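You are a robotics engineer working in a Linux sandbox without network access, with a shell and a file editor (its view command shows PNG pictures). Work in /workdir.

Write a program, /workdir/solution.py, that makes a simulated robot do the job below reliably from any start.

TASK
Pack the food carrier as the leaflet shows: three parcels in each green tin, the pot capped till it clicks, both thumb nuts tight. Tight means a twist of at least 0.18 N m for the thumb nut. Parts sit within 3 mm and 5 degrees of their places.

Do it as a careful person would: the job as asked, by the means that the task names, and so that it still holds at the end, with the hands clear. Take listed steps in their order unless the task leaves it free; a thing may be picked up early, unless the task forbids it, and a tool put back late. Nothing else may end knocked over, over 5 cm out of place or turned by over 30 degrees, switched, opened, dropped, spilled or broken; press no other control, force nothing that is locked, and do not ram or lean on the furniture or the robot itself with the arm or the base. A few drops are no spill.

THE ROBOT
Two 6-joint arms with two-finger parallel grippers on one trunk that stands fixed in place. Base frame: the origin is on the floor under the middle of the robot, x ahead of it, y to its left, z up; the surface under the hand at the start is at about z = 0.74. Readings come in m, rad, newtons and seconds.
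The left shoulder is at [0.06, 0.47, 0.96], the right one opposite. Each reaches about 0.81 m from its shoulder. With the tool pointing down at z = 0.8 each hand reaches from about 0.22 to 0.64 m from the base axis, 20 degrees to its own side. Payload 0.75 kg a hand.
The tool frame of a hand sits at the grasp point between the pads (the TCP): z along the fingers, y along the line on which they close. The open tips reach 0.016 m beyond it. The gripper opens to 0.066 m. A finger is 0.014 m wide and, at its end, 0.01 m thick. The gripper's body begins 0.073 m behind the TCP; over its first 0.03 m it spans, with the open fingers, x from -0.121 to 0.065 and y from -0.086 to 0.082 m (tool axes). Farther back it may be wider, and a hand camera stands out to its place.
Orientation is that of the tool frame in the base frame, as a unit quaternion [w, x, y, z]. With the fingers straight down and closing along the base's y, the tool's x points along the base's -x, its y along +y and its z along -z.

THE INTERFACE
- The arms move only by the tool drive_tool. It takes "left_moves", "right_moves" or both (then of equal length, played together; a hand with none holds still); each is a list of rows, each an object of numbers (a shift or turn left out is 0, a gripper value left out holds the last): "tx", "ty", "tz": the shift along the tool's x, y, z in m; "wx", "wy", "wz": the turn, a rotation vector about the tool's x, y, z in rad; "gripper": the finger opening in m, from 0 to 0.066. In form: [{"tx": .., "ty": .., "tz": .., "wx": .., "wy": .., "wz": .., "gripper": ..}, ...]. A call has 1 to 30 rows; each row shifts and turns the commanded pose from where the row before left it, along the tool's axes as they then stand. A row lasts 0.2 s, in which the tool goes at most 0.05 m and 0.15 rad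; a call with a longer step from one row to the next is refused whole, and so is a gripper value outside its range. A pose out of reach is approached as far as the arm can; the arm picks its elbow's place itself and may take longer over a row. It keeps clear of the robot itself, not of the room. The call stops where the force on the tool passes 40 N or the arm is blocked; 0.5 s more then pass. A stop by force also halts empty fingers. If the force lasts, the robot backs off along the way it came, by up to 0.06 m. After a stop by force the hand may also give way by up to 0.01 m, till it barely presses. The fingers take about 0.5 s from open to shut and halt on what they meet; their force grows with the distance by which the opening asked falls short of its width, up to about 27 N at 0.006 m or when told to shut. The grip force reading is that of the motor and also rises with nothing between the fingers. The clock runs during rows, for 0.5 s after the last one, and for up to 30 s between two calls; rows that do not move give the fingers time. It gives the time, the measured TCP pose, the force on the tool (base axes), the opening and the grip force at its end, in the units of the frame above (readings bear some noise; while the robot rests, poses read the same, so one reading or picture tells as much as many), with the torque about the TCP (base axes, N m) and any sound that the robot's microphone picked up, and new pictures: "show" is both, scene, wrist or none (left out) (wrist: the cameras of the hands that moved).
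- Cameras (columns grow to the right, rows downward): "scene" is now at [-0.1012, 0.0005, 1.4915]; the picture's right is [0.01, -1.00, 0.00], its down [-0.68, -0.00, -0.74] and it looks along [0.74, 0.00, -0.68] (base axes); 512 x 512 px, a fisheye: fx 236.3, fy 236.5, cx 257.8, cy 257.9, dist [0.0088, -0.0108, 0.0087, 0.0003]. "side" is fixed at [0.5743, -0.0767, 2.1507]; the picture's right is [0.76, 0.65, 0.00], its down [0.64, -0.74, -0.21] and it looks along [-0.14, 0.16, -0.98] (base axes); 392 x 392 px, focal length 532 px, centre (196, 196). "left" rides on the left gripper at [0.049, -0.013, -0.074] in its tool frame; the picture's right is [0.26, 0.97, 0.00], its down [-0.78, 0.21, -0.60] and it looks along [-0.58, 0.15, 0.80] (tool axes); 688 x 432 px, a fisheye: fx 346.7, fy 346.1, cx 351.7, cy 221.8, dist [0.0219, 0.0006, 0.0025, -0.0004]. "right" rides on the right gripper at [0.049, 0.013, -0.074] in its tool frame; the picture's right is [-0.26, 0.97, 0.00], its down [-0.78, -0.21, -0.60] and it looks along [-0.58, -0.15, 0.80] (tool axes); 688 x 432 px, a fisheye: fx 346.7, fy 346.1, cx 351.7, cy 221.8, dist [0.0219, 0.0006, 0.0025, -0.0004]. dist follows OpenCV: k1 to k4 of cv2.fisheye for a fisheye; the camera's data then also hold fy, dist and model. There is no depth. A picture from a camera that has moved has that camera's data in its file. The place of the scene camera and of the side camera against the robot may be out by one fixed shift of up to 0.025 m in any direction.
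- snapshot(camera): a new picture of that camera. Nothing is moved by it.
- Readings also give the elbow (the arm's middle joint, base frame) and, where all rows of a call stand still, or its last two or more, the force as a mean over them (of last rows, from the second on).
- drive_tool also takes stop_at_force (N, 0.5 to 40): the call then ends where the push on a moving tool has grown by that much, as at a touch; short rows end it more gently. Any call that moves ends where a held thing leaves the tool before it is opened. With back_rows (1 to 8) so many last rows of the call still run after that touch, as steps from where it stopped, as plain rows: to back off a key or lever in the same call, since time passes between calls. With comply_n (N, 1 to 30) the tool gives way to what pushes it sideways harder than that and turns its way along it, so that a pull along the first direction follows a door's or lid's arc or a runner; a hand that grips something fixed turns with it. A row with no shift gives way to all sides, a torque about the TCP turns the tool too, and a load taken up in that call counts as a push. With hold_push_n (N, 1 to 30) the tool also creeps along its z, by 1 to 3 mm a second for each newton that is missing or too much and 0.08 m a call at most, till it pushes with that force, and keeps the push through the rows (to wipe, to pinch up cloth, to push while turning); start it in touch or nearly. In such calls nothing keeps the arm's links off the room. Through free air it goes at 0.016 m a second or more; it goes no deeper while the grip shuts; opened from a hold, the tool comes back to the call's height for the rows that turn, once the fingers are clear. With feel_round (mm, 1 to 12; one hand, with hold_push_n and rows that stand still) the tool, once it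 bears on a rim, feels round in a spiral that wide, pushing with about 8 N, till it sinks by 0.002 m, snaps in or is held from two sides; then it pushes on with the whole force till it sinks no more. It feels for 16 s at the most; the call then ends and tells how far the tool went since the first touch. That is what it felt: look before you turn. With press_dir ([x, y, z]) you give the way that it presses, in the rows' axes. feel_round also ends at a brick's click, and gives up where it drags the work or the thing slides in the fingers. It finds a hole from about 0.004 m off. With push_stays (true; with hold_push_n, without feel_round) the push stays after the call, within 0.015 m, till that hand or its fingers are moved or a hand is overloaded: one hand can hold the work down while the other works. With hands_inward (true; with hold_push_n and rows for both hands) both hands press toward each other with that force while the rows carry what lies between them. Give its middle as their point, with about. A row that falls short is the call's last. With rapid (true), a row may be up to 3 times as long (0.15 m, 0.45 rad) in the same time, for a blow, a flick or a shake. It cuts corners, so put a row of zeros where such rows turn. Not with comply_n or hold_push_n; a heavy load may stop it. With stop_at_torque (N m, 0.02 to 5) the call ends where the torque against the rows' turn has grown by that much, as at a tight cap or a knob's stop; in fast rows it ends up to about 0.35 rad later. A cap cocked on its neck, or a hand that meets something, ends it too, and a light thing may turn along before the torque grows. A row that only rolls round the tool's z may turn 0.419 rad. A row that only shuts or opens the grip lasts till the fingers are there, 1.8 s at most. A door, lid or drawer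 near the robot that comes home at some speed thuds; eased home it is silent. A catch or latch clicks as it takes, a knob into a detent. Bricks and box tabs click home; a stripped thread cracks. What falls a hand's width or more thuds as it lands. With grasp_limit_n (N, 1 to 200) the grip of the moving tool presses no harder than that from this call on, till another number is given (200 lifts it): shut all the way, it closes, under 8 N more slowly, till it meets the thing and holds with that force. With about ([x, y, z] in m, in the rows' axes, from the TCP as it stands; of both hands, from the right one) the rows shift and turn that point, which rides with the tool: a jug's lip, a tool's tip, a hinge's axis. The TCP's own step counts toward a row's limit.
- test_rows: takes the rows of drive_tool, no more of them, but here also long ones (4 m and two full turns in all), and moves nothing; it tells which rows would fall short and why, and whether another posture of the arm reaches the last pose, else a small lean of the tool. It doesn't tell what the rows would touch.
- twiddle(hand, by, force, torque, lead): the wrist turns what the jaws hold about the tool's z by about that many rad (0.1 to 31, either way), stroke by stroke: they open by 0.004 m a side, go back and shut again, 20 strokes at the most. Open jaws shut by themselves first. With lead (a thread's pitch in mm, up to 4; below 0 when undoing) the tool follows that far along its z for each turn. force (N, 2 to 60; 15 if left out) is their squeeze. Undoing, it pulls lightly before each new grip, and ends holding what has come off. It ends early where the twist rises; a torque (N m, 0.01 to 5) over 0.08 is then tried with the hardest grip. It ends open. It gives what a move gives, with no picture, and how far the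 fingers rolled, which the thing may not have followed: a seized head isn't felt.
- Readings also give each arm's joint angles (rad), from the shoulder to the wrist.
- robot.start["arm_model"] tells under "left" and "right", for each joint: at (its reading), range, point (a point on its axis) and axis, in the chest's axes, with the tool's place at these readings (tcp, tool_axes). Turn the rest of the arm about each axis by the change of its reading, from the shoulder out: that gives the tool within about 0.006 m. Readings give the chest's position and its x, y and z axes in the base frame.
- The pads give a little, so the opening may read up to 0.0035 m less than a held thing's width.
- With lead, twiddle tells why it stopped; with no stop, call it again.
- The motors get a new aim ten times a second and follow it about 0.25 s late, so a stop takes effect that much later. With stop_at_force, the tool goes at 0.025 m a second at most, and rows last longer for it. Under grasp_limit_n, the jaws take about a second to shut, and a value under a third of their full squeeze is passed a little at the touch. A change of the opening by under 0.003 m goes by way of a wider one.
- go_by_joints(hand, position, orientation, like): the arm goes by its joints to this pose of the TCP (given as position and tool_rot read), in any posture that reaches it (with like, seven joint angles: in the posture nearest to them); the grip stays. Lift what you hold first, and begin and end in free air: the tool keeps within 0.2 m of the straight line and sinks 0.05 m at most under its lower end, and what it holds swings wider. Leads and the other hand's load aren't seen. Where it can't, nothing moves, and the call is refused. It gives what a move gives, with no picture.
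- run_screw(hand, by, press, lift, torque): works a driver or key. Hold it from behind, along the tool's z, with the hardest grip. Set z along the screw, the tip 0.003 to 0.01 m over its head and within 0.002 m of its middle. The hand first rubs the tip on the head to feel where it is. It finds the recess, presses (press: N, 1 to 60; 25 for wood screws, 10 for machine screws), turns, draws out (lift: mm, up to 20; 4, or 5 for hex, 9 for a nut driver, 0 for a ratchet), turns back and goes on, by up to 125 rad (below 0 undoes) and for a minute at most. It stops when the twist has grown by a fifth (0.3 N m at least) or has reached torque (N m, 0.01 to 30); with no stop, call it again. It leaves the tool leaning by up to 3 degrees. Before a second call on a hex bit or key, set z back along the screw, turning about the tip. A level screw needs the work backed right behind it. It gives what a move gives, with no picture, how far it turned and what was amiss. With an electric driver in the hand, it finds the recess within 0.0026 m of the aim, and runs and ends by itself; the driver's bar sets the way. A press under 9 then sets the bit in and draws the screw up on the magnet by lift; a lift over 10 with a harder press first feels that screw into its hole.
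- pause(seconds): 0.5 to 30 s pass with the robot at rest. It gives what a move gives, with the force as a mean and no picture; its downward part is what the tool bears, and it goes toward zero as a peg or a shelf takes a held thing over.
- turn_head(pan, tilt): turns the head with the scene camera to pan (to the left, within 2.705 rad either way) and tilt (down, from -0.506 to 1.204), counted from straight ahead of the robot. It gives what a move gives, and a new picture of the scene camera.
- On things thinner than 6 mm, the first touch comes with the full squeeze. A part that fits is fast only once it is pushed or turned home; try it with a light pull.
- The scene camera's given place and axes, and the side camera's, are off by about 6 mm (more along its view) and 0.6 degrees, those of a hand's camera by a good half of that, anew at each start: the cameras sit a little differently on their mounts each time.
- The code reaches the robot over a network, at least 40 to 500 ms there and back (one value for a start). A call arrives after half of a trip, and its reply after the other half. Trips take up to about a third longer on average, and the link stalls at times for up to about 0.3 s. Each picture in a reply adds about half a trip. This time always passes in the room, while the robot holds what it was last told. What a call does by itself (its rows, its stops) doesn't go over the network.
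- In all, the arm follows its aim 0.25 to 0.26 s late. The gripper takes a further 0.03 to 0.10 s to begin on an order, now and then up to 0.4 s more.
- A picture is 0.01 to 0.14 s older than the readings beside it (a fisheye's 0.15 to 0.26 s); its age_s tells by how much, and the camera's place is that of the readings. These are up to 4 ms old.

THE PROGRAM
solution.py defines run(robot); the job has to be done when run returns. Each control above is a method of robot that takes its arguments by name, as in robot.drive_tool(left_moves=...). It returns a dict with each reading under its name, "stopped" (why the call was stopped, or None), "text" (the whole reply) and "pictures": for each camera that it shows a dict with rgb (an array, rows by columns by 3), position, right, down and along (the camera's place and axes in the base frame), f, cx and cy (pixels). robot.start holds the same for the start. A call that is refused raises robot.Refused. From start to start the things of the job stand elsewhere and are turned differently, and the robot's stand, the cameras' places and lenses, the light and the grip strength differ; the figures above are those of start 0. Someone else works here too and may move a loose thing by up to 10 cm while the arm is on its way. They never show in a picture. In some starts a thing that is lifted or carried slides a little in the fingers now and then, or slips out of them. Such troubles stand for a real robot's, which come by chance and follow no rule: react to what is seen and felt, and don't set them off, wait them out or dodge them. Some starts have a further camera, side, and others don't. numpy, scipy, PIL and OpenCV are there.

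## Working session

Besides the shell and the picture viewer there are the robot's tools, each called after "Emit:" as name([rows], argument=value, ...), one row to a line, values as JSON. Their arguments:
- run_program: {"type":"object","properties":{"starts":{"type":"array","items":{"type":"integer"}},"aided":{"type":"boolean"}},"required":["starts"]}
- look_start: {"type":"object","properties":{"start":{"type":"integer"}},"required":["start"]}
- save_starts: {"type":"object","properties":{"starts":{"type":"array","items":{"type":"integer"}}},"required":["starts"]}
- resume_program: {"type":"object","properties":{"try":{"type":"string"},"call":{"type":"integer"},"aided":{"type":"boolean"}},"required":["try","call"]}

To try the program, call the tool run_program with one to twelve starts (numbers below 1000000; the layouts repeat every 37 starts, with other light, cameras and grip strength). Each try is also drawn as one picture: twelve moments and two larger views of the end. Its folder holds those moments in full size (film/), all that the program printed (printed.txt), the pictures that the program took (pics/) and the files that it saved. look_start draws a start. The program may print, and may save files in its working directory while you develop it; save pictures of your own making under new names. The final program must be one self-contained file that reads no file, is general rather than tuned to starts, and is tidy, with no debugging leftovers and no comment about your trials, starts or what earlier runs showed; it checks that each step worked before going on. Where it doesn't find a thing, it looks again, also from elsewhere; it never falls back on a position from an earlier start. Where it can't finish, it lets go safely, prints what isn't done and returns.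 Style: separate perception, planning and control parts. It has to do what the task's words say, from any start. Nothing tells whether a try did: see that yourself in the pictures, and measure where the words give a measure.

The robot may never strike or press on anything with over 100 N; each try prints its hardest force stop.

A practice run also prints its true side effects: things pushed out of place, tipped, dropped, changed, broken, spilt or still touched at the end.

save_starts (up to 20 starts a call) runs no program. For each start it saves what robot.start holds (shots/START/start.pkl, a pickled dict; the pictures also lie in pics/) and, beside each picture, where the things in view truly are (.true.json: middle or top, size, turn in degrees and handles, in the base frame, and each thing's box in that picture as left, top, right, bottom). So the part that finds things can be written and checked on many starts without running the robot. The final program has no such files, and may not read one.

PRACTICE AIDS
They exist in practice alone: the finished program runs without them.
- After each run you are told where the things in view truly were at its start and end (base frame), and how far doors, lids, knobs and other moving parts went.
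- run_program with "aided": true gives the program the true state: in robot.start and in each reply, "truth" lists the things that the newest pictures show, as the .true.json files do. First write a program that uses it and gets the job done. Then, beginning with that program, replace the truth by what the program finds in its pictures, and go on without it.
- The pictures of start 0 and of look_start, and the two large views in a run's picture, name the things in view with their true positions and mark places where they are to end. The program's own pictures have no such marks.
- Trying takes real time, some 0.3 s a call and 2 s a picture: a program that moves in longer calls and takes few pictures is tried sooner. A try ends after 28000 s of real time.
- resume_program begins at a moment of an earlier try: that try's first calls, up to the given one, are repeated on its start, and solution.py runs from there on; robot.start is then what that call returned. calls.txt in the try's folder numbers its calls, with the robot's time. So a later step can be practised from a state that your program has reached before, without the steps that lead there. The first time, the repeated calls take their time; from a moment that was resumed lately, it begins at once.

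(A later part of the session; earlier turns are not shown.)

Emit:
run_program(starts=[1000,1001,1002,1003,1004,1005,1006,1007], aided=false)

```text
start 1000: the program ran to its end; ended at 1667 s after 930 calls; force stops 0; side effects: none; picture: runs/038_start1000/film.png
truly, at the start (base frame, m): carrier frame middle [0.27, 0.296, 0.809], turned -98.0 degrees; ribbed tin middle [0.274, 0.513, 0.759], turned -99.0 degrees; steamed leaf parcel middle [0.226, 0.088, 0.753], turned -84.0 degrees; steamed leaf parcel middle [0.286, 0.091, 0.753], turned -91.0 degrees; steamed leaf parcel middle [0.335, 0.073, 0.753], turned -88.0 degrees; ribbed tin middle [0.479, 0.567, 0.759], turned -14.0 degrees; steamed leaf parcel middle [0.231, -0.006, 0.753], turned -90.0 degrees; steamed leaf parcel middle [0.291, -0.002, 0.753], turned -83.0 degrees; steamed leaf parcel middle [0.569, -0.091, 0.749], turned -132.0 degrees; sauce tin middle [0.442, 0.334, 0.759], turned -89.0 degrees; chilli paste pot middle [0.354, -0.235, 0.753], turned 172.0 degrees; carrier lid middle [0.479, 0.059, 0.762], turned -90.0 degrees; pot cap middle [0.317, -0.147, 0.745], turned -98.0 degrees; thumb nut middle [0.444, -0.081, 0.748], turned -121.0 degrees; thumb nut middle [0.518, -0.171, 0.748], turned -75.0 degrees; parcel tray middle [0.288, 0.045, 0.745], turned -87.0 degrees
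truly, at the end (base frame, m): carrier frame middle [0.264, 0.294, 0.809], turned -99.0 degrees; ribbed tin middle [0.263, 0.294, 0.766], turned -99.0 degrees; steamed leaf parcel middle [0.299, 0.29, 0.798], turned -99.0 degrees; steamed leaf parcel middle [0.263, 0.295, 0.76], turned 81.0 degrees; steamed leaf parcel middle [0.297, 0.288, 0.76], turned -99.0 degrees; ribbed tin middle [0.264, 0.294, 0.804], turned 81.0 degrees; steamed leaf parcel middle [0.231, 0.3, 0.798], turned -99.0 degrees; steamed leaf parcel middle [0.228, 0.301, 0.76], turned 81.0 degrees; steamed leaf parcel middle [0.265, 0.297, 0.798], turned -99.0 degrees; sauce tin middle [0.263, 0.294, 0.842], turned -100.0 degrees; carrier lid middle [0.264, 0.295, 0.883], turned 81.0 degrees; pot cap middle [0.263, 0.295, 0.851], turned 157.0 degrees; thumb nut middle [0.251, 0.216, 0.874], turned 4.0 degrees; thumb nut middle [0.276, 0.372, 0.874], turned -96.0 degrees; press cradle middle [0.3, -0.39, 0.748], turned -90.0 degrees; press leg middle [0.454, -0.375, 0.79], turned -90.0 degrees
The carrier is packed: the cap has clicked and both thumb nuts are tight.

start 1001: the program ran to its end; ended at 2230 s after 1101 calls; force stops 0; side effects: none; picture: runs/038_start1001/film.png
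truly, at the start (base frame, m): carrier frame middle [0.384, 0.146, 0.809], turned -94.0 degrees; ribbed tin middle [0.396, 0.463, 0.759], turned -93.0 degrees; steamed leaf parcel middle [0.339, -0.023, 0.753], turned -87.0 degrees; steamed leaf parcel middle [0.323, -0.237, 0.749], turned -67.0 degrees; steamed leaf parcel middle [0.408, -0.025, 0.753], turned -17.0 degrees; ribbed tin middle [0.608, 0.484, 0.759], turned 110.0 degrees; steamed leaf parcel middle [0.339, -0.117, 0.753], turned -93.0 degrees; steamed leaf parcel middle [0.395, -0.098, 0.753], turned -74.0 degrees; steamed leaf parcel middle [0.666, -0.173, 0.749], turned -49.0 degrees; sauce tin middle [0.559, 0.183, 0.759], turned 86.0 degrees; chilli paste pot middle [0.504, -0.348, 0.753], turned 112.0 degrees; carrier lid middle [0.586, -0.025, 0.762], turned -90.0 degrees; pot cap middle [0.423, -0.245, 0.745], turned -64.0 degrees; thumb nut middle [0.569, -0.177, 0.748], turned -85.0 degrees; thumb nut middle [0.339, -0.362, 0.748], turned -35.0 degrees; parcel tray middle [0.399, -0.07, 0.745], turned -90.0 degrees
truly, at the end (base frame, m): carrier frame middle [0.381, 0.147, 0.809], turned -96.0 degrees; ribbed tin middle [0.382, 0.147, 0.766], turned 84.0 degrees; steamed leaf parcel middle [0.348, 0.152, 0.76], turned -97.0 degrees; steamed leaf parcel middle [0.414, 0.143, 0.798], turned 84.0 degrees; steamed leaf parcel middle [0.383, 0.147, 0.76], turned -97.0 degrees; ribbed tin middle [0.381, 0.147, 0.804], turned 83.0 degrees; steamed leaf parcel middle [0.38, 0.145, 0.798], turned -96.0 degrees; steamed leaf parcel middle [0.416, 0.142, 0.76], turned 83.0 degrees; steamed leaf parcel middle [0.345, 0.15, 0.798], turned 84.0 degrees; sauce tin middle [0.381, 0.147, 0.842],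 turned 83.0 degrees; chilli paste pot middle [0.381, 0.146, 0.84], turned 45.0 degrees; carrier lid middle [0.381, 0.147, 0.883], turned 84.0 degrees; pot cap middle [0.381, 0.146, 0.851], turned 171.0 degrees; thumb nut middle [0.372, 0.069, 0.874], turned -145.0 degrees; thumb nut middle [0.39, 0.226, 0.874], turned 161.0 degrees; press cradle middle [0.4, -0.49, 0.748], turned -90.0 degrees
The carrier is packed: the cap has clicked and both thumb nuts are tight.

start 1002: the program ran to its end; ended at 2208 s after 961 calls; force stops 0; side effects: none; picture: runs/038_start1002/film.png
truly, at the start (base frame, m): carrier frame middle [0.258, 0.284, 0.809], turned -85.0 degrees; ribbed tin middle [0.282, 0.504, 0.759], turned -96.0 degrees; steamed leaf parcel middle [0.218, 0.088, 0.753], turned -87.0 degrees; steamed leaf parcel middle [0.278, 0.087, 0.753], turned -94.0 degrees; steamed leaf parcel middle [0.338, 0.087, 0.753], turned -88.0 degrees; ribbed tin middle [0.495, 0.557, 0.759], turned -25.0 degrees; steamed leaf parcel middle [0.569, -0.108, 0.749], turned 34.0 degrees; steamed leaf parcel middle [0.295, 0.001, 0.753], turned -36.0 degrees; steamed leaf parcel middle [0.277, -0.094, 0.749], turned -33.0 degrees; sauce tin middle [0.461, 0.332, 0.759], turned 92.0 degrees; chilli paste pot middle [0.267, -0.263, 0.753], turned -135.0 degrees; carrier lid middle [0.465, 0.056, 0.762], turned -94.0 degrees; pot cap middle [0.42, -0.156, 0.745], turned -152.0 degrees; thumb nut middle [0.453, -0.231, 0.748], turned 7.0 degrees; thumb nut middle [0.64, -0.061, 0.748], turned 112.0 degrees; parcel tray middle [0.278, 0.04, 0.745], turned -90.0 degrees
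truly, at the end (base frame, m): carrier frame middle [0.256, 0.285, 0.809], turned -86.0 degrees; ribbed tin middle [0.257, 0.285, 0.766], turned -86.0 degrees; steamed leaf parcel middle [0.291, 0.287, 0.798], turned -85.0 degrees; steamed leaf parcel middle [0.257, 0.283, 0.76], turned -86.0 degrees; steamed leaf parcel middle [0.291, 0.287, 0.76], turned -85.0 degrees; ribbed tin middle [0.257, 0.285, 0.804], turned 94.0 degrees; steamed leaf parcel middle [0.221, 0.282, 0.798], turned 94.0 degrees; steamed leaf parcel middle [0.221, 0.281, 0.76], turned -86.0 degrees; steamed leaf parcel middle [0.258, 0.285, 0.798], turned -85.0 degrees; sauce tin middle [0.255, 0.285, 0.842], turned 94.0 degrees; chilli paste pot middle [0.256, 0.286, 0.84], turned 105.0 degrees; carrier lid middle [0.256, 0.285, 0.883], turned 94.0 degrees; pot cap middle [0.256, 0.286, 0.851], turned 175.0 degrees; thumb nut middle [0.25, 0.363, 0.874], turned 87.0 degrees; thumb nut middle [0.262, 0.206, 0.874], turned 84.0 degrees; press cradle middle [0.3, -0.39, 0.748], turned -90.0 degrees
The carrier is packed: the cap has clicked and both thumb nuts are tight.

start 1003: the program ran to its end; ended at 1755 s after 967 calls; force stops 0; side effects: none; picture: runs/038_start1003/film.png
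truly, at the start (base frame, m): carrier frame middle [0.396, 0.203, 0.809], turned -98.0 degrees; ribbed tin middle [0.358, 0.431, 0.759], turned -94.0 degrees; steamed leaf parcel middle [0.346, -0.09, 0.753], turned 94.0 degrees; steamed leaf parcel middle [0.399, -0.023, 0.753], turned -94.0 degrees; steamed leaf parcel middle [0.459, -0.023, 0.753], turned -88.0 degrees; ribbed tin middle [0.551, 0.465, 0.759], turned -6.0 degrees; steamed leaf parcel middle [0.536, -0.182, 0.749], turned -102.0 degrees; steamed leaf parcel middle [0.456, -0.238, 0.749], turned -79.0 degrees; steamed leaf parcel middle [0.348, -0.354, 0.749], turned 71.0 degrees; sauce tin middle [0.564, 0.195, 0.759], turned -90.0 degrees; chilli paste pot middle [0.328, -0.216, 0.753], turned -95.0 degrees; carrier lid middle [0.586, -0.025, 0.762], turned -90.0 degrees; pot cap middle [0.664, -0.28, 0.745], turned 171.0 degrees; thumb nut middle [0.607, -0.208, 0.748], turned -89.0 degrees; thumb nut middle [0.447, -0.338, 0.748], turned 70.0 degrees; parcel tray middle [0.399, -0.07, 0.745], turned -90.0 degrees
truly, at the end (base frame, m): carrier frame middle [0.391, 0.205, 0.809], turned -98.0 degrees; ribbed tin middle [0.391, 0.205, 0.766], turned 82.0 degrees; steamed leaf parcel middle [0.426, 0.201, 0.76], turned -98.0 degrees; steamed leaf parcel middle [0.391, 0.206, 0.76], turned -98.0 degrees; steamed leaf parcel middle [0.358, 0.211, 0.76], turned -98.0 degrees; ribbed tin middle [0.391, 0.205, 0.804], turned -98.0 degrees; steamed leaf parcel middle [0.391, 0.206, 0.798], turned -96.0 degrees; steamed leaf parcel middle [0.357, 0.21, 0.798], turned 81.0 degrees; steamed leaf parcel middle [0.426, 0.199, 0.798], turned -99.0 degrees; sauce tin middle [0.391, 0.205, 0.842],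 turned 82.0 degrees; chilli paste pot middle [0.392, 0.205, 0.84], turned -180.0 degrees; carrier lid middle [0.39, 0.205, 0.883], turned -98.0 degrees; pot cap middle [0.392, 0.205, 0.851], turned -124.0 degrees; thumb nut middle [0.379, 0.127, 0.874], turned 13.0 degrees; thumb nut middle [0.402, 0.283, 0.874], turned -26.0 degrees; press cradle middle [0.4, -0.49, 0.748], turned -90.0 degrees
The carrier is packed: the cap has clicked and both thumb nuts are tight.

start 1004: the program ran to its end; ended at 2373 s after 1161 calls; force stops 0; side effects: none; picture: runs/038_start1004/film.png
truly, at the start (base frame, m): carrier frame middle [0.327, 0.251, 0.809], turned -80.0 degrees; ribbed tin middle [0.347, 0.475, 0.759], turned -81.0 degrees; steamed leaf parcel middle [0.501, -0.113, 0.749], turned -26.0 degrees; steamed leaf parcel middle [0.35, -0.276, 0.749], turned 42.0 degrees; steamed leaf parcel middle [0.375, 0.015, 0.753], turned 174.0 degrees; ribbed tin middle [0.59, 0.52, 0.759], turned -73.0 degrees; steamed leaf parcel middle [0.396, -0.071, 0.753], turned 58.0 degrees; steamed leaf parcel middle [0.433, -0.309, 0.749], turned -47.0 degrees; steamed leaf parcel middle [0.573, -0.284, 0.749], turned -13.0 degrees; sauce tin middle [0.507, 0.237, 0.759], turned -85.0 degrees; chilli paste pot middle [0.436, -0.195, 0.753], turned 17.0 degrees; carrier lid middle [0.536, 0.025, 0.762], turned -90.0 degrees; pot cap middle [0.311, -0.181, 0.745], turned 169.0 degrees; thumb nut middle [0.651, -0.089, 0.748], turned -89.0 degrees; thumb nut middle [0.435, 0.114, 0.748], turned 6.0 degrees; parcel tray middle [0.349, -0.02, 0.745], turned -90.0 degrees
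truly, at the end (base frame, m): carrier frame middle [0.327, 0.25, 0.809], turned -80.0 degrees; ribbed tin middle [0.327, 0.25, 0.766], turned -80.0 degrees; steamed leaf parcel middle [0.294, 0.243, 0.76], turned -80.0 degrees; steamed leaf parcel middle [0.326, 0.252, 0.798], turned -80.0 degrees; steamed leaf parcel middle [0.327, 0.251, 0.76], turned 100.0 degrees; ribbed tin middle [0.327, 0.25, 0.804], turned -80.0 degrees; steamed leaf parcel middle [0.361, 0.256, 0.76], turned -79.0 degrees; steamed leaf parcel middle [0.36, 0.256, 0.798], turned -80.0 degrees; steamed leaf parcel middle [0.293, 0.245, 0.798], turned -80.0 degrees; sauce tin middle [0.329, 0.249, 0.843], turned -80.0 degrees; chilli paste pot middle [0.329, 0.249, 0.841], turned 138.0 degrees; carrier lid middle [0.473, 0.334, 0.762], turned 180.0 degrees; pot cap middle [0.327, 0.25, 0.852], turned -136.0 degrees; thumb nut middle [0.651, -0.089, 0.748], turned -89.0 degrees; thumb nut middle [0.435, 0.114, 0.748], turned 6.0 degrees; press cradle middle [0.35, -0.44, 0.748], turned -90.0 degrees
Stopped, since the lid does not go over the rods. Not done: the lid, the first thumb nut, a look at the carrier, the second thumb nut, tightening the first nut, tightening the second nut.

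start 1005: the program ran to its end; ended at 1844 s after 928 calls; force stops 0; side effects: none; picture: runs/038_start1005/film.png
truly, at the start (base frame, m): carrier frame middle [0.302, 0.295, 0.809], turned -96.0 degrees; ribbed tin middle [0.301, 0.558, 0.759], turned -88.0 degrees; steamed leaf parcel middle [0.28, 0.087, 0.753], turned -22.0 degrees; steamed leaf parcel middle [0.262, 0.154, 0.749], turned 172.0 degrees; steamed leaf parcel middle [0.359, 0.077, 0.753], turned -88.0 degrees; ribbed tin middle [0.579, 0.569, 0.759], turned -10.0 degrees; steamed leaf parcel middle [0.394, -0.228, 0.749], turned -45.0 degrees; steamed leaf parcel middle [0.335, -0.026, 0.753], turned -7.0 degrees; steamed leaf parcel middle [0.612, -0.115, 0.749], turned 138.0 degrees; sauce tin middle [0.464, 0.295, 0.759], turned -90.0 degrees; chilli paste pot middle [0.519, -0.079, 0.753], turned -125.0 degrees; carrier lid middle [0.483, 0.084, 0.762], turned -90.0 degrees; pot cap middle [0.345, -0.129, 0.745], turned -90.0 degrees; thumb nut middle [0.414, -0.158, 0.748], turned -55.0 degrees; thumb nut middle [0.27, -0.107, 0.748], turned -169.0 degrees; leaflet middle [0.651, 0.22, 0.873], turned -90.0 degrees
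truly, at the end (base frame, m): carrier frame middle [0.299, 0.293, 0.809], turned -97.0 degrees; ribbed tin middle [0.298, 0.293, 0.766], turned -97.0 degrees; steamed leaf parcel middle [0.332, 0.29, 0.76], turned -96.0 degrees; steamed leaf parcel middle [0.298, 0.294, 0.76], turned -97.0 degrees; steamed leaf parcel middle [0.264, 0.296, 0.76], turned -97.0 degrees; ribbed tin middle [0.298, 0.293, 0.804], turned 83.0 degrees; steamed leaf parcel middle [0.264, 0.298, 0.798], turned -97.0 degrees; steamed leaf parcel middle [0.297, 0.293, 0.798], turned 82.0 degrees; steamed leaf parcel middle [0.333, 0.289, 0.798], turned -96.0 degrees; sauce tin middle [0.299, 0.293, 0.842], turned -97.0 degrees; chilli paste pot middle [0.3, 0.294, 0.84], turned -137.0 degrees; carrier lid middle [0.299, 0.294, 0.883], turned -97.0 degrees; pot cap middle [0.3, 0.294, 0.851], turned -131.0 degrees; thumb nut middle [0.308, 0.372, 0.874], turned 169.0 degrees; thumb nut middle [0.289, 0.215, 0.874], turned 69.0 degrees; press cradle middle [0.3, -0.39, 0.748], turned -90.0 degrees
The carrier is packed: the cap has clicked and both thumb nuts are tight.

start 1006: the program ran to its end; ended at 1647 s after 908 calls; force stops 0; side effects: none; picture: runs/038_start1006/film.png
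truly, at the start (base frame, m): carrier frame middle [0.281, 0.345, 0.809], turned -101.0 degrees; ribbed tin middle [0.261, 0.565, 0.759], turned -83.0 degrees; steamed leaf parcel middle [0.313, -0.009, 0.753], turned -75.0 degrees; steamed leaf parcel middle [0.305, 0.197, 0.749], turned 155.0 degrees; steamed leaf parcel middle [0.328, 0.107, 0.753], turned 57.0 degrees; ribbed tin middle [0.479, 0.598, 0.759], turned 168.0 degrees; steamed leaf parcel middle [0.243, -0.008, 0.753], turned -88.0 degrees; steamed leaf parcel middle [0.371, -0.011, 0.753], turned 84.0 degrees; steamed leaf parcel middle [0.537, -0.012, 0.749], turned 150.0 degrees; sauce tin middle [0.469, 0.395, 0.759], turned -89.0 degrees; chilli paste pot middle [0.471, -0.179, 0.753], turned -87.0 degrees; carrier lid middle [0.486, 0.125, 0.762], turned -90.0 degrees; pot cap middle [0.309, -0.198, 0.745], turned -85.0 degrees; thumb nut middle [0.465, -0.11, 0.748], turned -156.0 degrees; thumb nut middle [0.561, -0.104, 0.748], turned 171.0 degrees; parcel tray middle [0.299, 0.044, 0.745], turned -85.0 degrees
truly, at the end (base frame, m): carrier frame middle [0.275, 0.344, 0.809], turned -101.0 degrees; ribbed tin middle [0.275, 0.344, 0.766], turned -101.0 degrees; steamed leaf parcel middle [0.241, 0.352, 0.76], turned 79.0 degrees; steamed leaf parcel middle [0.274, 0.344, 0.76], turned 79.0 degrees; steamed leaf parcel middle [0.308, 0.338, 0.76], turned -101.0 degrees; ribbed tin middle [0.276, 0.344, 0.804], turned -101.0 degrees; steamed leaf parcel middle [0.309, 0.336, 0.798], turned -101.0 degrees; steamed leaf parcel middle [0.277, 0.345, 0.798], turned -101.0 degrees; steamed leaf parcel middle [0.242, 0.351, 0.798], turned 79.0 degrees; sauce tin middle [0.276, 0.343,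 0.842], turned 79.0 degrees; carrier lid middle [0.275, 0.344, 0.883], turned 79.0 degrees; pot cap middle [0.276, 0.343, 0.851], turned -169.0 degrees; thumb nut middle [0.26, 0.266, 0.874], turned -8.0 degrees; thumb nut middle [0.291, 0.421, 0.874], turned 76.0 degrees; press cradle middle [0.3, -0.34, 0.748], turned -90.0 degrees; press leg middle [0.454, -0.375, 0.79], turned -90.0 degrees
The carrier is packed: the cap has clicked and both thumb nuts are tight.

start 1007: the program ran to its end; ended at 1852 s after 1039 calls; force stops 0; side effects: none; picture: runs/038_start1007/film.png
truly, at the start (base frame, m): carrier frame middle [0.395, 0.206, 0.809], turned -92.0 degrees; ribbed tin middle [0.387, 0.433, 0.759], turned -87.0 degrees; steamed leaf parcel middle [0.335, 0.041, 0.753], turned -87.0 degrees; steamed leaf parcel middle [0.448, -0.057, 0.753], turned 100.0 degrees; steamed leaf parcel middle [0.445, 0.031, 0.753], turned 107.0 degrees; ribbed tin middle [0.578, 0.513, 0.759], turned -117.0 degrees; steamed leaf parcel middle [0.391, -0.177, 0.749], turned -103.0 degrees; steamed leaf parcel middle [0.57, -0.142, 0.749], turned 84.0 degrees; steamed leaf parcel middle [0.375, -0.277, 0.749], turned 99.0 degrees; sauce tin middle [0.572, 0.238, 0.759], turned -89.0 degrees; chilli paste pot middle [0.483, -0.182, 0.753], turned -55.0 degrees; carrier lid middle [0.579, 0.038, 0.762], turned -86.0 degrees; pot cap middle [0.693, -0.261, 0.745], turned 155.0 degrees; thumb nut middle [0.332, -0.169, 0.748], turned 76.0 degrees; thumb nut middle [0.468, -0.299, 0.748], turned -49.0 degrees; parcel tray middle [0.395, -0.006, 0.745], turned -90.0 degrees
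truly, at the end (base frame, m): carrier frame middle [0.387, 0.204, 0.809], turned -93.0 degrees; ribbed tin middle [0.387, 0.205, 0.766], turned 87.0 degrees; steamed leaf parcel middle [0.387, 0.205, 0.76], turned -93.0 degrees; steamed leaf parcel middle [0.421, 0.203, 0.76], turned -92.0 degrees; steamed leaf parcel middle [0.353, 0.207, 0.76], turned 87.0 degrees; ribbed tin middle [0.387, 0.204, 0.804], turned -93.0 degrees; steamed leaf parcel middle [0.387, 0.204, 0.798], turned 88.0 degrees; steamed leaf parcel middle [0.352, 0.205, 0.798], turned 87.0 degrees; steamed leaf parcel middle [0.422, 0.202, 0.798], turned 87.0 degrees; sauce tin middle [0.387, 0.204, 0.842], turned 87.0 degrees; chilli paste pot middle [0.388, 0.204, 0.84], turned -42.0 degrees; carrier lid middle [0.387, 0.204, 0.883], turned -93.0 degrees; pot cap middle [0.388, 0.204, 0.851], turned 156.0 degrees; thumb nut middle [0.383, 0.125, 0.874], turned 141.0 degrees; thumb nut middle [0.391, 0.283, 0.874], turned -73.0 degrees; press cradle middle [0.4, -0.44, 0.748], turned -90.0 degrees
The carrier is packed: the cap has clicked and both thumb nuts are tight.
```

```bash
cd /workdir && ./sm.py 038 2>&1 | head -80; grep -n "checkpoint\|TROUBLE\|threaded\|plan" runs/038_start1004/notes.txt | tail -70
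```

```text
== 38_start1000 931 calls; pulls 2 slides 2 rethread 0
     63 TROUBLE the green tin is not where it was
== 38_start1001 1102 calls; pulls 1 slides 1 rethread 0
    697 TROUBLE the thumb nut has slipped out of the fingers
== 38_start1002 962 calls; pulls 1 slides 2 rethread 1
    723 TROUBLE the thumb nut has slipped out of the fingers
== 38_start1003 968 calls; pulls 0 slides 0 rethread 0
== 38_start1004 1162 calls; pulls 0 slides 0 rethread 22
    198 TROUBLE the parcel is not where it was
    358 TROUBLE the parcel has slipped out of the fingers
    473 TROUBLE the yellow tin has slipped out of the fingers
    539 TROUBLE the pot does not sit right
    569 TROUBLE the carrier is not where it was
    660 TROUBLE the carrier is not where it was
    694 TROUBLE the carrier is not where it was
    796 TROUBLE the lid does not go over the rods
    861 TROUBLE the lid does not go over the rods
    926 TROUBLE the lid does not go over the rods
    990 TROUBLE the lid does not go over the rods
    1023 TROUBLE the lid has slipped out of the fingers
    1084 TROUBLE the lid does not go over the rods
    1151 TROUBLE the lid does not go over the rods
== 38_start1005 929 calls; pulls 1 slides 1 rethread 0
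== 38_start1006 909 calls; pulls 0 slides 0 rethread 0
    563 TROUBLE the thumb nut has slipped out of the fingers
== 38_start1007 1040 calls; pulls 0 slides 1 rethread 4
    273 TROUBLE the green tin does not go over the rods
498:268 == checkpoint step 6 t  cpu 97.20
505:274 plan parcel right relay 3.42 tilt 0.00 grip [ 3.5  0.  22. ] goal [312.  12. 744.]
546:296 plan parcel left direct 0.11 tilt 5.00 grip [ 4.5  0.  21.6] goal [319.5 250.7 792.3]
605:321 == checkpoint laid t  cpu 104.77
606:321 == checkpoint step 7 t  cpu 104.77
613:327 plan parcel right relay 5.75 tilt 5.00 grip [-4.5  0.  21.6] goal [312.   0. 744.]
654:349 plan parcel left direct 2.67 tilt 5.00 grip [-2.4  0.  22.2] goal [354.3 256.7 801.8]
666:358 TROUBLE the parcel has slipped out of the fingers
680:370 plan parcel left direct 2.66 tilt 5.00 grip [-2.4  0.  22.2] goal [354.3 256.7 801.8]
737:393 == checkpoint laid t  cpu 116.19
738:393 == checkpoint step 8 t  cpu 116.20
745:399 plan parcel right relay 5.80 tilt 5.00 grip [-2.4  0.  22.2] goal [312.   0. 744.]
788:422 plan parcel left direct 2.71 tilt 5.00 grip [-2.4  0.  22.2] goal [287.  244.3 801.8]
848:448 == checkpoint laid t  cpu 125.48
849:448 == checkpoint step 9 t  cpu 125.49
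854:452 plan yellow tin left direct 1.20 tilt 15.00 grip [-23.   60.6  27.5] goal [319.4 249.6 822.5]
906:473 TROUBLE the yellow tin has slipped out of the fingers
922:484 == checkpoint step 10 t  cpu 132.68
929:490 plan pot right relay 3.23 tilt 0.00 grip [ 3.4  0.9 27. ] goal [300.   0. 744.]
970:512 plan pot left direct 0.16 tilt 0.00 grip [ 3.   1.7 27. ] goal [324.5 249.  828.6]
1031:539 TROUBLE the pot does not sit right
1048:553 plan pot left direct 0.37 tilt 0.00 grip [ 3.4  0.9 27. ] goal [324.4 249.  828.6]
1094:569 TROUBLE the carrier is not where it was
1129:591 plan pot left direct 0.49 tilt 10.00 grip [ 1.4  5.3 26.1] goal [324.7 248.8 828.8]
1188:615 == checkpoint step 11 t  cpu 157.30
1195:621 plan cap right relay 3.25 tilt 0.00 grip [ 1.8  3.  17.2] goal [312. -12. 744.]
1235:642 plan cap left direct 0.19 tilt 0.00 grip [ 0.9 -3.4 17.2] goal [322.3 250.  845.6]
1283:660 TROUBLE the carrier is not where it was
1313:679 plan cap left direct 0.16 tilt 0.00 grip [ 2.5  2.5 17.2] goal [322.1 249.9 845.6]
1358:694 TROUBLE the carrier is not where it was
1388:713 plan cap left direct 0.19 tilt 0.00 grip [ 2.5  2.5 17.2] goal [322.4 249.6 845.6]
1460:748 == checkpoint step 12 t  cpu 182.58
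1465:752 plan lid left direct 1.98 tilt 26.81 grip [ 8.2  1.6 41.8] goal [322.4 248.5 861.1]
1526:774 threaded 0.00 [ 0.1 -0.7 -0.1  1.1  0.1  0.4] [-0.1 -0.8]
1551:780 threaded 1.00 [ 2.   1.6 -0.1 -2.4  2.4 -1.4] [-0.7  5.4]
1578:788 threaded 2.00 [-0.2 -1.4  0.1  2.2  0.3  1.1] [ 0.1 -0.6]
1605:795 threaded 3.00 [ 2.1  0.8  0.3 -1.3  1.4 -0.5] [0.6 3.8]
1607:796 TROUBLE the lid does not go over the rods
1641:817 plan lid left direct 0.18 tilt 0.00 grip [-3.5  0.  45. ] goal [322.5 248.8 861.2]
1701:838 threaded 0.00 [ 0.7 -0.9 -0.2  1.6  0.7 -0.3] [ 1.4 -0.2]
1727:845 threaded 1.00 [ 1.1 -1.  -0.2  1.7  1.   0. ] [1.5 0.2]
1753:852 threaded 2.00 [ 0.6 -2.  -0.7  3.5  1.1  0.2] [-0.1 -0.5]
1780:860 threaded 3.00 [ 2.8  1.8 -0.4 -3.   2.4 -0. ] [6.1 0.4]
1782:861 TROUBLE the lid does not go over the rods
1815:883 plan lid left direct 0.18 tilt 10.00 grip [ 5.5  0.  44.1] goal [322.7 248.2 861.2]
1876:905 threaded 0.00 [ 0.2 -1.9 -0.4  3.2 -0.   0.7] [-0.2 -0.2]
1901:911 threaded 1.00 [ 0.7 -1.3 -0.1  2.2  0.6  0.5] [ 0.3 -0. ]
1927:918 threaded 2.00 [ 2.3  1.   0.1 -1.6  2.1 -0.4] [0.4 4.5]
1953:925 threaded 3.00 [ 1.6  0.8 -0.  -1.3  1.5 -0.3] [0.5 4.3]
1955:926 TROUBLE the lid does not go over the rods
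1988:948 plan lid left direct 0.36 tilt 5.00 grip [ 4.5  0.  44.6] goal [322.7 248.2 861.2]
2049:969 threaded 0.00 [-0.5  2.  -0.6 -3.4 -0.6 -0.3] [-0.6 -0.2]
2074:975 threaded 1.00 [-0.6  2.2 -0.5 -3.8 -1.3 -0.4] [-0.1 -0.7]
2100:982 threaded 2.00 [-0.8  2.2 -0.8 -3.8 -1.4 -0.6] [ 0.4 -0.7]
2126:989 threaded 3.00 [-2.8 -0.8 -0.4  1.4 -2.   0.1] [4.4 0.6]
2128:990 TROUBLE the lid does not go over the rods
2161:1012 plan lid left direct 0.47 tilt 10.00 grip [-3.5 -2.1 44.8] goal [322.7 247.9 861.1]
2175:1023 TROUBLE the lid has slipped out of the fingers
2189:1035 plan lid left direct 0.47 tilt 10.00 grip [-3.5 -2.1 44.8] goal [322.7 247.9 861.1]
2251:1058 threaded 0.00 [ 0.8 -0.6  0.1  1.   0.6  0.2] [-0.3 -0.5]
2276:1064 threaded 1.00 [ 0.5 -1.9 -0.1  3.3  1.   0.2] [-0.2 -0.5]
2305:1074 threaded 2.00 [ 0.9 -1.8 -0.1  3.   1.   0. ] [-0.4 -0.1]
2333:1083 threaded 3.00 [ 0.8 -1.7 -0.2  2.8  0.9  0.1] [-0.2  0. ]
2335:1084 TROUBLE the lid does not go over the rods
2370:1106 plan lid left direct 0.43 tilt 0.00 grip [ 3.5  0.  45. ] goal [322.6 248.1 861.1]
2433:1130 threaded 0.00 [-0.4  1.7 -0.3 -2.9 -0.6  0.2] [-0.2 -0.6]
2458:1136 threaded 1.00 [-1.1  1.4 -0.3 -2.3 -1.2 -0.2] [ 1.1 -0.3]
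2484:1143 threaded 2.00 [-0.6  2.  -0.7 -3.5 -0.8 -0.2] [-0.8 -0.3]
2510:1150 threaded 3.00 [ 2.8 -1.7 -0.   3.   5.5 -0. ] [-1.6 13.8]
2512:1151 TROUBLE the lid does not go over the rods
```

View /workdir/runs/038_start1004/film.png

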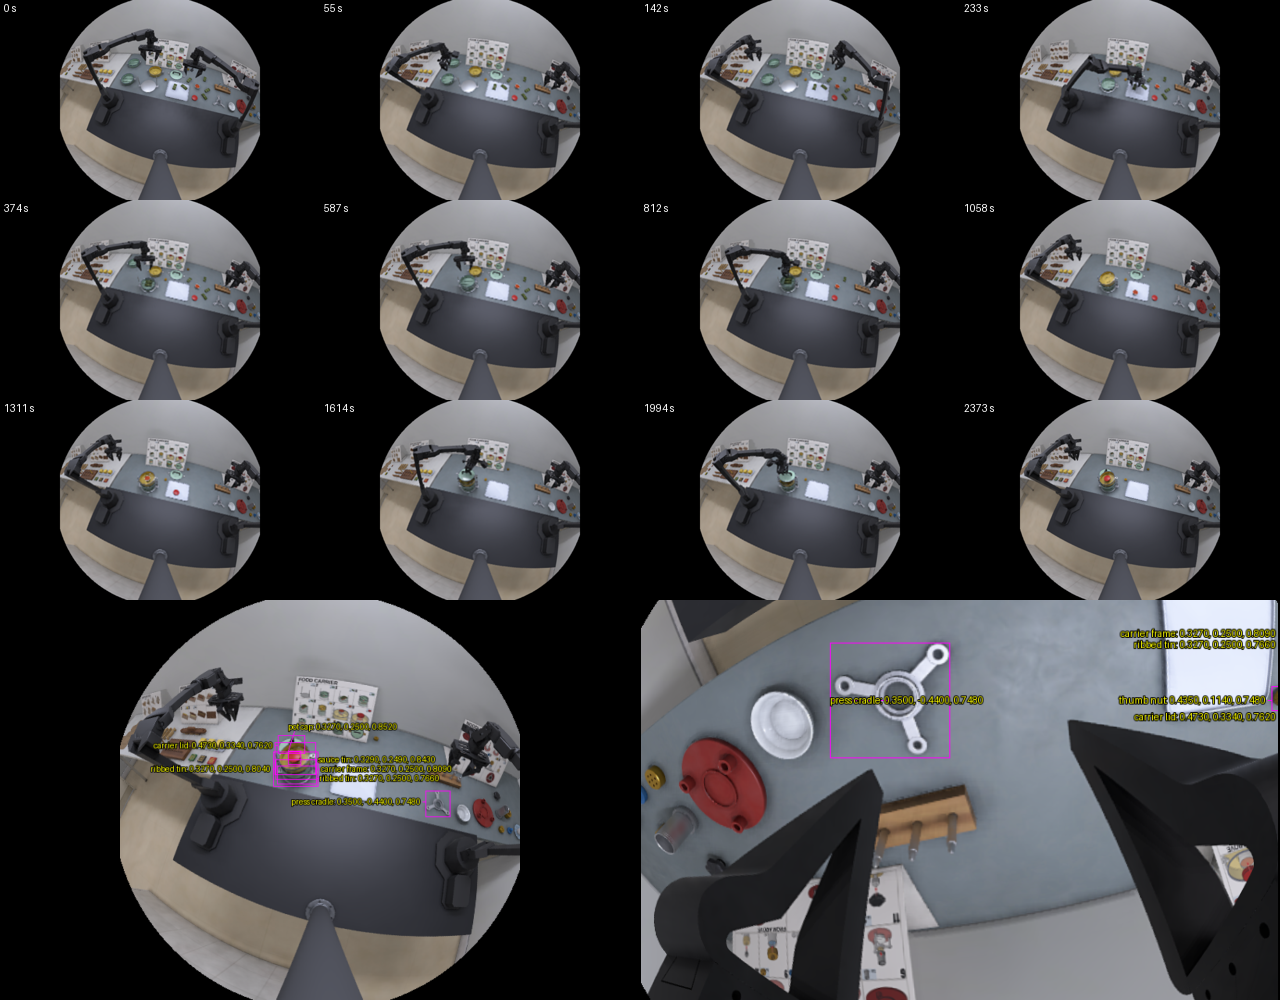

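```bash
cd /workdir && sed -n 849,1040p runs/038_start1004/notes.txt | grep -v "^ *[0-9]* *  [lr] p " | cut -c1-200; sed -n 890,925p runs/038_start1004/notes.txt | cut -c1-200
```

```text
448 == checkpoint step 9 t  cpu 125.49
450 test ok
452 test ok
452 plan yellow tin left direct 1.20 tilt 15.00 grip [-23.   60.6  27.5] goal [319.4 249.6 822.5]
454 test ok
456   fit yellow tin [ 0.4 -0.1  0.1 -0.  -0.   0.1] support 1.00 1.00
456 seen yellow tin [500.4 237.  740. ] yaw 95.2 tilt 0.0 
458 test ok
460   fit yellow tin [ 0.1  0.   0.1  0.   0.1 -0. ] support 0.69 0.93
460 near yellow tin [500.5 237.  740. ] yaw 95.2 tilt 0.1 
464   fit yellow tin [ 0.8 -0.6  0.2 -0.7 -0.2 -0.9] support 0.17 0.33
464     slide 0.00
464   fit yellow tin [ 1.5  0.5  0.1  0.   0.3 -4.9] support 0.47 1.00
464     slide 0.33
464   fit yellow tin [ 1.5  0.5  0.2 -0.   0.3 -4.9] support 0.44 0.95
464     slide 0.32
464   fit yellow tin [ 1.5  0.5  0.2  0.   0.3 -4.9] support 0.47 1.00
464     slide 0.33
464 held yellow tin [501.8 233.  769.4] yaw 90.1 tilt 1.2 
465 test ok
467   fit yellow tin [ 0.3 -0.1  0.2  0.1  0.  -0.2] support 0.02 0.05
467     slide 0.00
467   fit yellow tin [-0.1 -0.1 -3.3 -0.2  0.7 -0.6] support 0.04 0.08
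467     slide 0.00
467   fit yellow tin [ -0.8  -3.3  -6.2 -14.6  -5.5  -4.9] support 0.24 0.42
467     slide 0.00
467   fit yellow tin [ -0.8   0.4 -23.7  -4.    2.4  -3.7] support 0.53 0.96
467     slide 0.40
467 held yellow tin [320.1 245.7 857.3] yaw 96.5 tilt 4.3 
467   fit green tin [ 0.5  0.   0.  -0.   0.  -0. ] support 0.00 0.00
467 base frame [319.4 249.7 739.5] yaw 99.8 tilt 0.1 
469   fit yellow tin [-0.8  0.4 -0.7 -0.3 -0.   0.8] support 0.17 0.29
469     slide 0.00
469   fit yellow tin [-0.2  0.  -3.2 -0.7  0.2  1.3] support 0.20 0.35
469     slide 0.00
469   fit yellow tin [ 0.3  0.9 -0.8 -6.5  8.3  0.9] support 0.53 0.98
469     slide 0.40
469   fit yellow tin [ 0.1  1.4 -0.9 -6.6  8.2  0.4] support 0.52 0.96
469     slide 0.38
469 held yellow tin [313.8 246.2 854.7] yaw 100.9 tilt 10.8 
469   fit green tin [0. 0. 0. 0. 0. 0.] support 0.00 0.00
469 base frame [319.4 249.7 739.5] yaw 99.8 tilt 0.1 
473 TROUBLE the yellow tin has slipped out of the fingers
477 test ok
478 test ok
479 test ok
481   fit yellow tin [-1.   1.3  1.  -0.2 -0.2  1.1] support 1.00 1.00
481 found yellow tin [321.6 249.8 823.5] yaw 101.1 tilt 0.3 
482 test ok
484   fit yellow tin [ 2.7 -0.8  0.   0.  -0.  -0.9] support 0.72 0.98
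484   fit yellow tin [ 0.1 -0.   0.  -0.  -0.  -1.6] support 0.71 0.96
484   fit yellow tin [ 0.1 -0.   0.   0.  -0.   0.4] support 0.71 0.98
484 frame frame [322.3 249.  739.6] yaw 97.4 tilt 0.1 
484 == checkpoint step 10 t  cpu 132.68
485 test ok
488 test ok
490 test ok
490 plan pot right relay 3.23 tilt 0.00 grip [ 3.4  0.9 27. ] goal [300.   0. 744.]
492 test ok
494   fit pot [-1.  -0.3 -0.  -0.   0.  -0. ] support 1.00 1.00
494 seen pot [ 428.7 -195.1  740. ] yaw 12.4 tilt 0.0 
496   fit pot [-0.  -0.2 -0.1 -0.   0.  -0. ] support 1.00 1.00
496 near pot [ 428.6 -195.4  739.9] yaw 12.4 tilt 0.0 
500   fit pot [-0.4  0.9 -0.  -0.2 -0.2  0. ] support 0.90 0.98
500     slide 0.82
500   fit pot [-0.4  0.8  0.  -0.2 -0.2  0.4] support 0.90 1.00
500     slide 0.82
500   fit pot [-0.4  0.8 -0.  -0.2 -0.3  0.7] support 0.88 0.98
500     slide 0.82
500   fit pot [-0.4  0.8  0.  -0.2 -0.3  0.7] support 0.88 0.98
500     slide 0.82
500 held pot [ 428.8 -194.7  774.9] yaw 12.5 tilt 0.5 
501 test ok
503   fit pot [ 0.  0.  0. -0.  0.  0.] support 0.77 0.96
503     slide 0.76
503   fit pot [-0.   0.   0.1 -0.   0.  -0. ] support 0.77 0.96
503     slide 0.76
503   fit pot [-0.   0.   0.1 -0.1  0.   0. ] support 0.77 0.96
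503     slide 0.76
503   fit pot [-0.   0.   0.1 -0.1  0.1  0. ] support 0.78 0.98
503     slide 0.76
503 held pot [299.6  -2.2 760.4] yaw -17.5 tilt 0.8 
507 test ok
510 test ok
512 test ok
512 plan pot left direct 0.16 tilt 0.00 grip [ 3.   1.7 27. ] goal [324.5 249.  828.6]
514 test ok
516   fit pot [ 1.   0.8  0.1 -0.   0.  -0. ] support 0.98 0.98
516 seen pot [302.   -0.6 744.1] yaw -17.5 tilt 0.0 
518   fit pot [-0.1  0.   0.1 -0.   0.  -0. ] support 1.00 1.00
518 near pot [301.9  -0.5 744.1] yaw -17.5 tilt 0.0 
522   fit pot [-0.4  1.   0.3  0.   0.1 -0. ] support 0.75 0.92
522     slide 0.74
522   fit pot [-0.5  1.   0.4  0.1  0.1 -0.1] support 0.75 0.92
522     slide 0.74
522   fit pot [-0.5  1.   0.4  0.1  0.2 -0.1] support 0.75 0.92
522     slide 0.74
522   fit pot [-0.5  1.   0.4  0.1  0.2 -0.1] support 0.75 0.92
522     slide 0.74
522 held pot [301.7  -0.2 779.4] yaw -17.4 tilt 0.2 
523 test ok
526   fit pot [ 0.1  0.1 -0.2  0.1 -0.2  0. ] support 0.92 0.95
526     slide 0.90
526   fit pot [ 0.1  0.  -0.3  0.1 -0.2  0.1] support 0.90 0.93
526     slide 0.89
526   fit pot [ 0.1  0.  -0.2  0.1 -0.3  0. ] support 0.92 0.95
526     slide 0.90
526   fit pot [ 0.1  0.  -0.3  0.1 -0.3  0. ] support 0.92 0.95
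526     slide 0.90
526 held pot [324.  248.4 874.6] yaw -156.3 tilt 1.0 
526   fit yellow tin [-0.4 -1.5 -0.  -0.  -0.  -0. ] support 0.20 0.56
526 base yellow tin [324.1 247.5 823.6] yaw 98.6 tilt 0.3 
528   fit pot [ 0. -0. -0.  0. -0. -0.] support 0.88 0.91
528     slide 0.87
528   fit pot [-0.  -0.  -0.1 -0.  -0.  -0. ] support 0.90 0.93
528     slide 0.89
528   fit pot [-0.  -0.  -0.1 -0.  -0.1 -0. ] support 0.90 0.93
528     slide 0.89
528   fit pot [-0.  -0.  -0.1 -0.  -0.1 -0. ] support 0.90 0.93
528     slide 0.89
528 held pot [323.7 247.8 845.7] yaw -156.5 tilt 0.2 
528   fit yellow tin [ 1.1 -0.4 -0.  -0.  -0.  -0. ] support 0.18 0.44
528 base yellow tin [324.1 247.5 823.6] yaw 98.6 tilt 0.3 
536 test ok
539   fit yellow tin [ 0.2  1.6  0.  -0.  -0.  -0.1] support 0.70 0.98
539 frame frame [322.1 249.1 739.6] yaw 97.2 tilt 0.1 
539   fit pot [-3.2  2.3 -1.2  0.3 -0.9  0. ] support 1.00 1.00
539 packed pot [320.9 249.8 826.8] yaw -156.4 tilt 1.1  [-3.5  0.7 -1.3  0.3 -0.9  0.1]
539 TROUBLE the pot does not sit right
542 test ok
544   fit yellow tin [ 0.  -0.1  0.   0.   0.   0.2] support 0.70 1.00
544 frame frame [322.2 249.1 739.7] yaw 97.5 tilt 0.1 
545 test ok
546 test ok
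547 test ok
468   l p [264.5 215.4 917. ] e [ 1.   0.4  0.8 -0.2  0.2 -0.3] F [-5.7  9.4 -3.7] w 2.70 
469   fit yellow tin [-0.8  0.4 -0.7 -0.3 -0.   0.8] support 0.17 0.29
469     slide 0.00
469   fit yellow tin [-0.2  0.  -3.2 -0.7  0.2  1.3] support 0.20 0.35
469     slide 0.00
469   fit yellow tin [ 0.3  0.9 -0.8 -6.5  8.3  0.9] support 0.53 0.98
469     slide 0.40
469   fit yellow tin [ 0.1  1.4 -0.9 -6.6  8.2  0.4] support 0.52 0.96
469     slide 0.38
469 held yellow tin [313.8 246.2 854.7] yaw 100.9 tilt 10.8 
469   fit green tin [0. 0. 0. 0. 0. 0.] support 0.00 0.00
469 base frame [319.4 249.7 739.5] yaw 99.8 tilt 0.1 
470   l p [262.2 212.8 915. ] e [0.8 0.1 0.6 0.2 0.1 0.2] F [-2.9  9.  -1.9] w 2.80 
471   l p [261.4 213.  912.9] e [ 0.   0.2 -1.4  0.2 -0.1 -0.2] F [ 3.3 -3.3  2. ] w 2.80 
472   l p [261.1 212.3 908.2] e [-0.3 -0.5  1.9  0.  -0.  -0.1] F [ 1.3 -1.2  3.9] w 2.70 
473   l p [260.7 212.1 902.9] e [-0.7 -0.7  5.6 -0.1 -0.   0.3] F [-0.4  1.2 -2.9] w 0.00 stopped in row 5 (left hand): the held thing left the tool; the commanded pose is now the measured one
473 TROUBLE the yellow tin has slipped out of the fingers
474   l p [260.7 212.1 903.1] e [-0.  -0.   0.2 -0.  -0.   0. ] F [-0.4  0.4 -2.2] w 0.00 
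475   l p [261.2 210.8 957.3] e [ 0.5 -1.2  4.2 -0.2  0.  -0.2] F [ 0.6 -1.3 -7.6] w 0.00 
476   l p [261.5 210.5 957.9] e [ 0.8 -1.5  4.8 -0.3 -0.  -0.2] F [ 0.5  0.2 -7.2] w 66.00 
477 test ok
478 test ok
479 test ok
480   l p [ 315.7  257.7 1045.1] e [ 1.  -1.3  4.  -0.6 -0.1 -0.3] F [ 3.2 -3.3  5.4] w 66.00 
481   fit yellow tin [-1.   1.3  1.  -0.2 -0.2  1.1] support 1.00 1.00
481 found yellow tin [321.6 249.8 823.5] yaw 101.1 tilt 0.3 
482 test ok
483   l p [331.2 256.9 948.6] e [-1.2 -0.1  0.9  0.  -0.   0. ] F [ 1.4 -1.6  4.6] w 66.00 
484   fit yellow tin [ 2.7 -0.8  0.   0.  -0.  -0.9] support 0.72 0.98
484   fit yellow tin [ 0.1 -0.   0.  -0.  -0.  -1.6] support 0.71 0.96
484   fit yellow tin [ 0.1 -0.   0.   0.  -0.   0.4] support 0.71 0.98
484 frame frame [322.3 249.  739.6] yaw 97.4 tilt 0.1 
484 == checkpoint step 10 t  cpu 132.68
485 test ok
486   l p [ 329.5  499.2 1028.6] e [-0.5 -0.8 -1.4 -1.   0.3 -0. ] F [ 1.2 -0.5  5.5] w 66.00 
487   r p [ 298.9 -352.9 1025.9] e [-0.6 -1.  -1.9 -0.1  0.4 -0.1] F [4.4 1.5 3. ] w 64.30 
```

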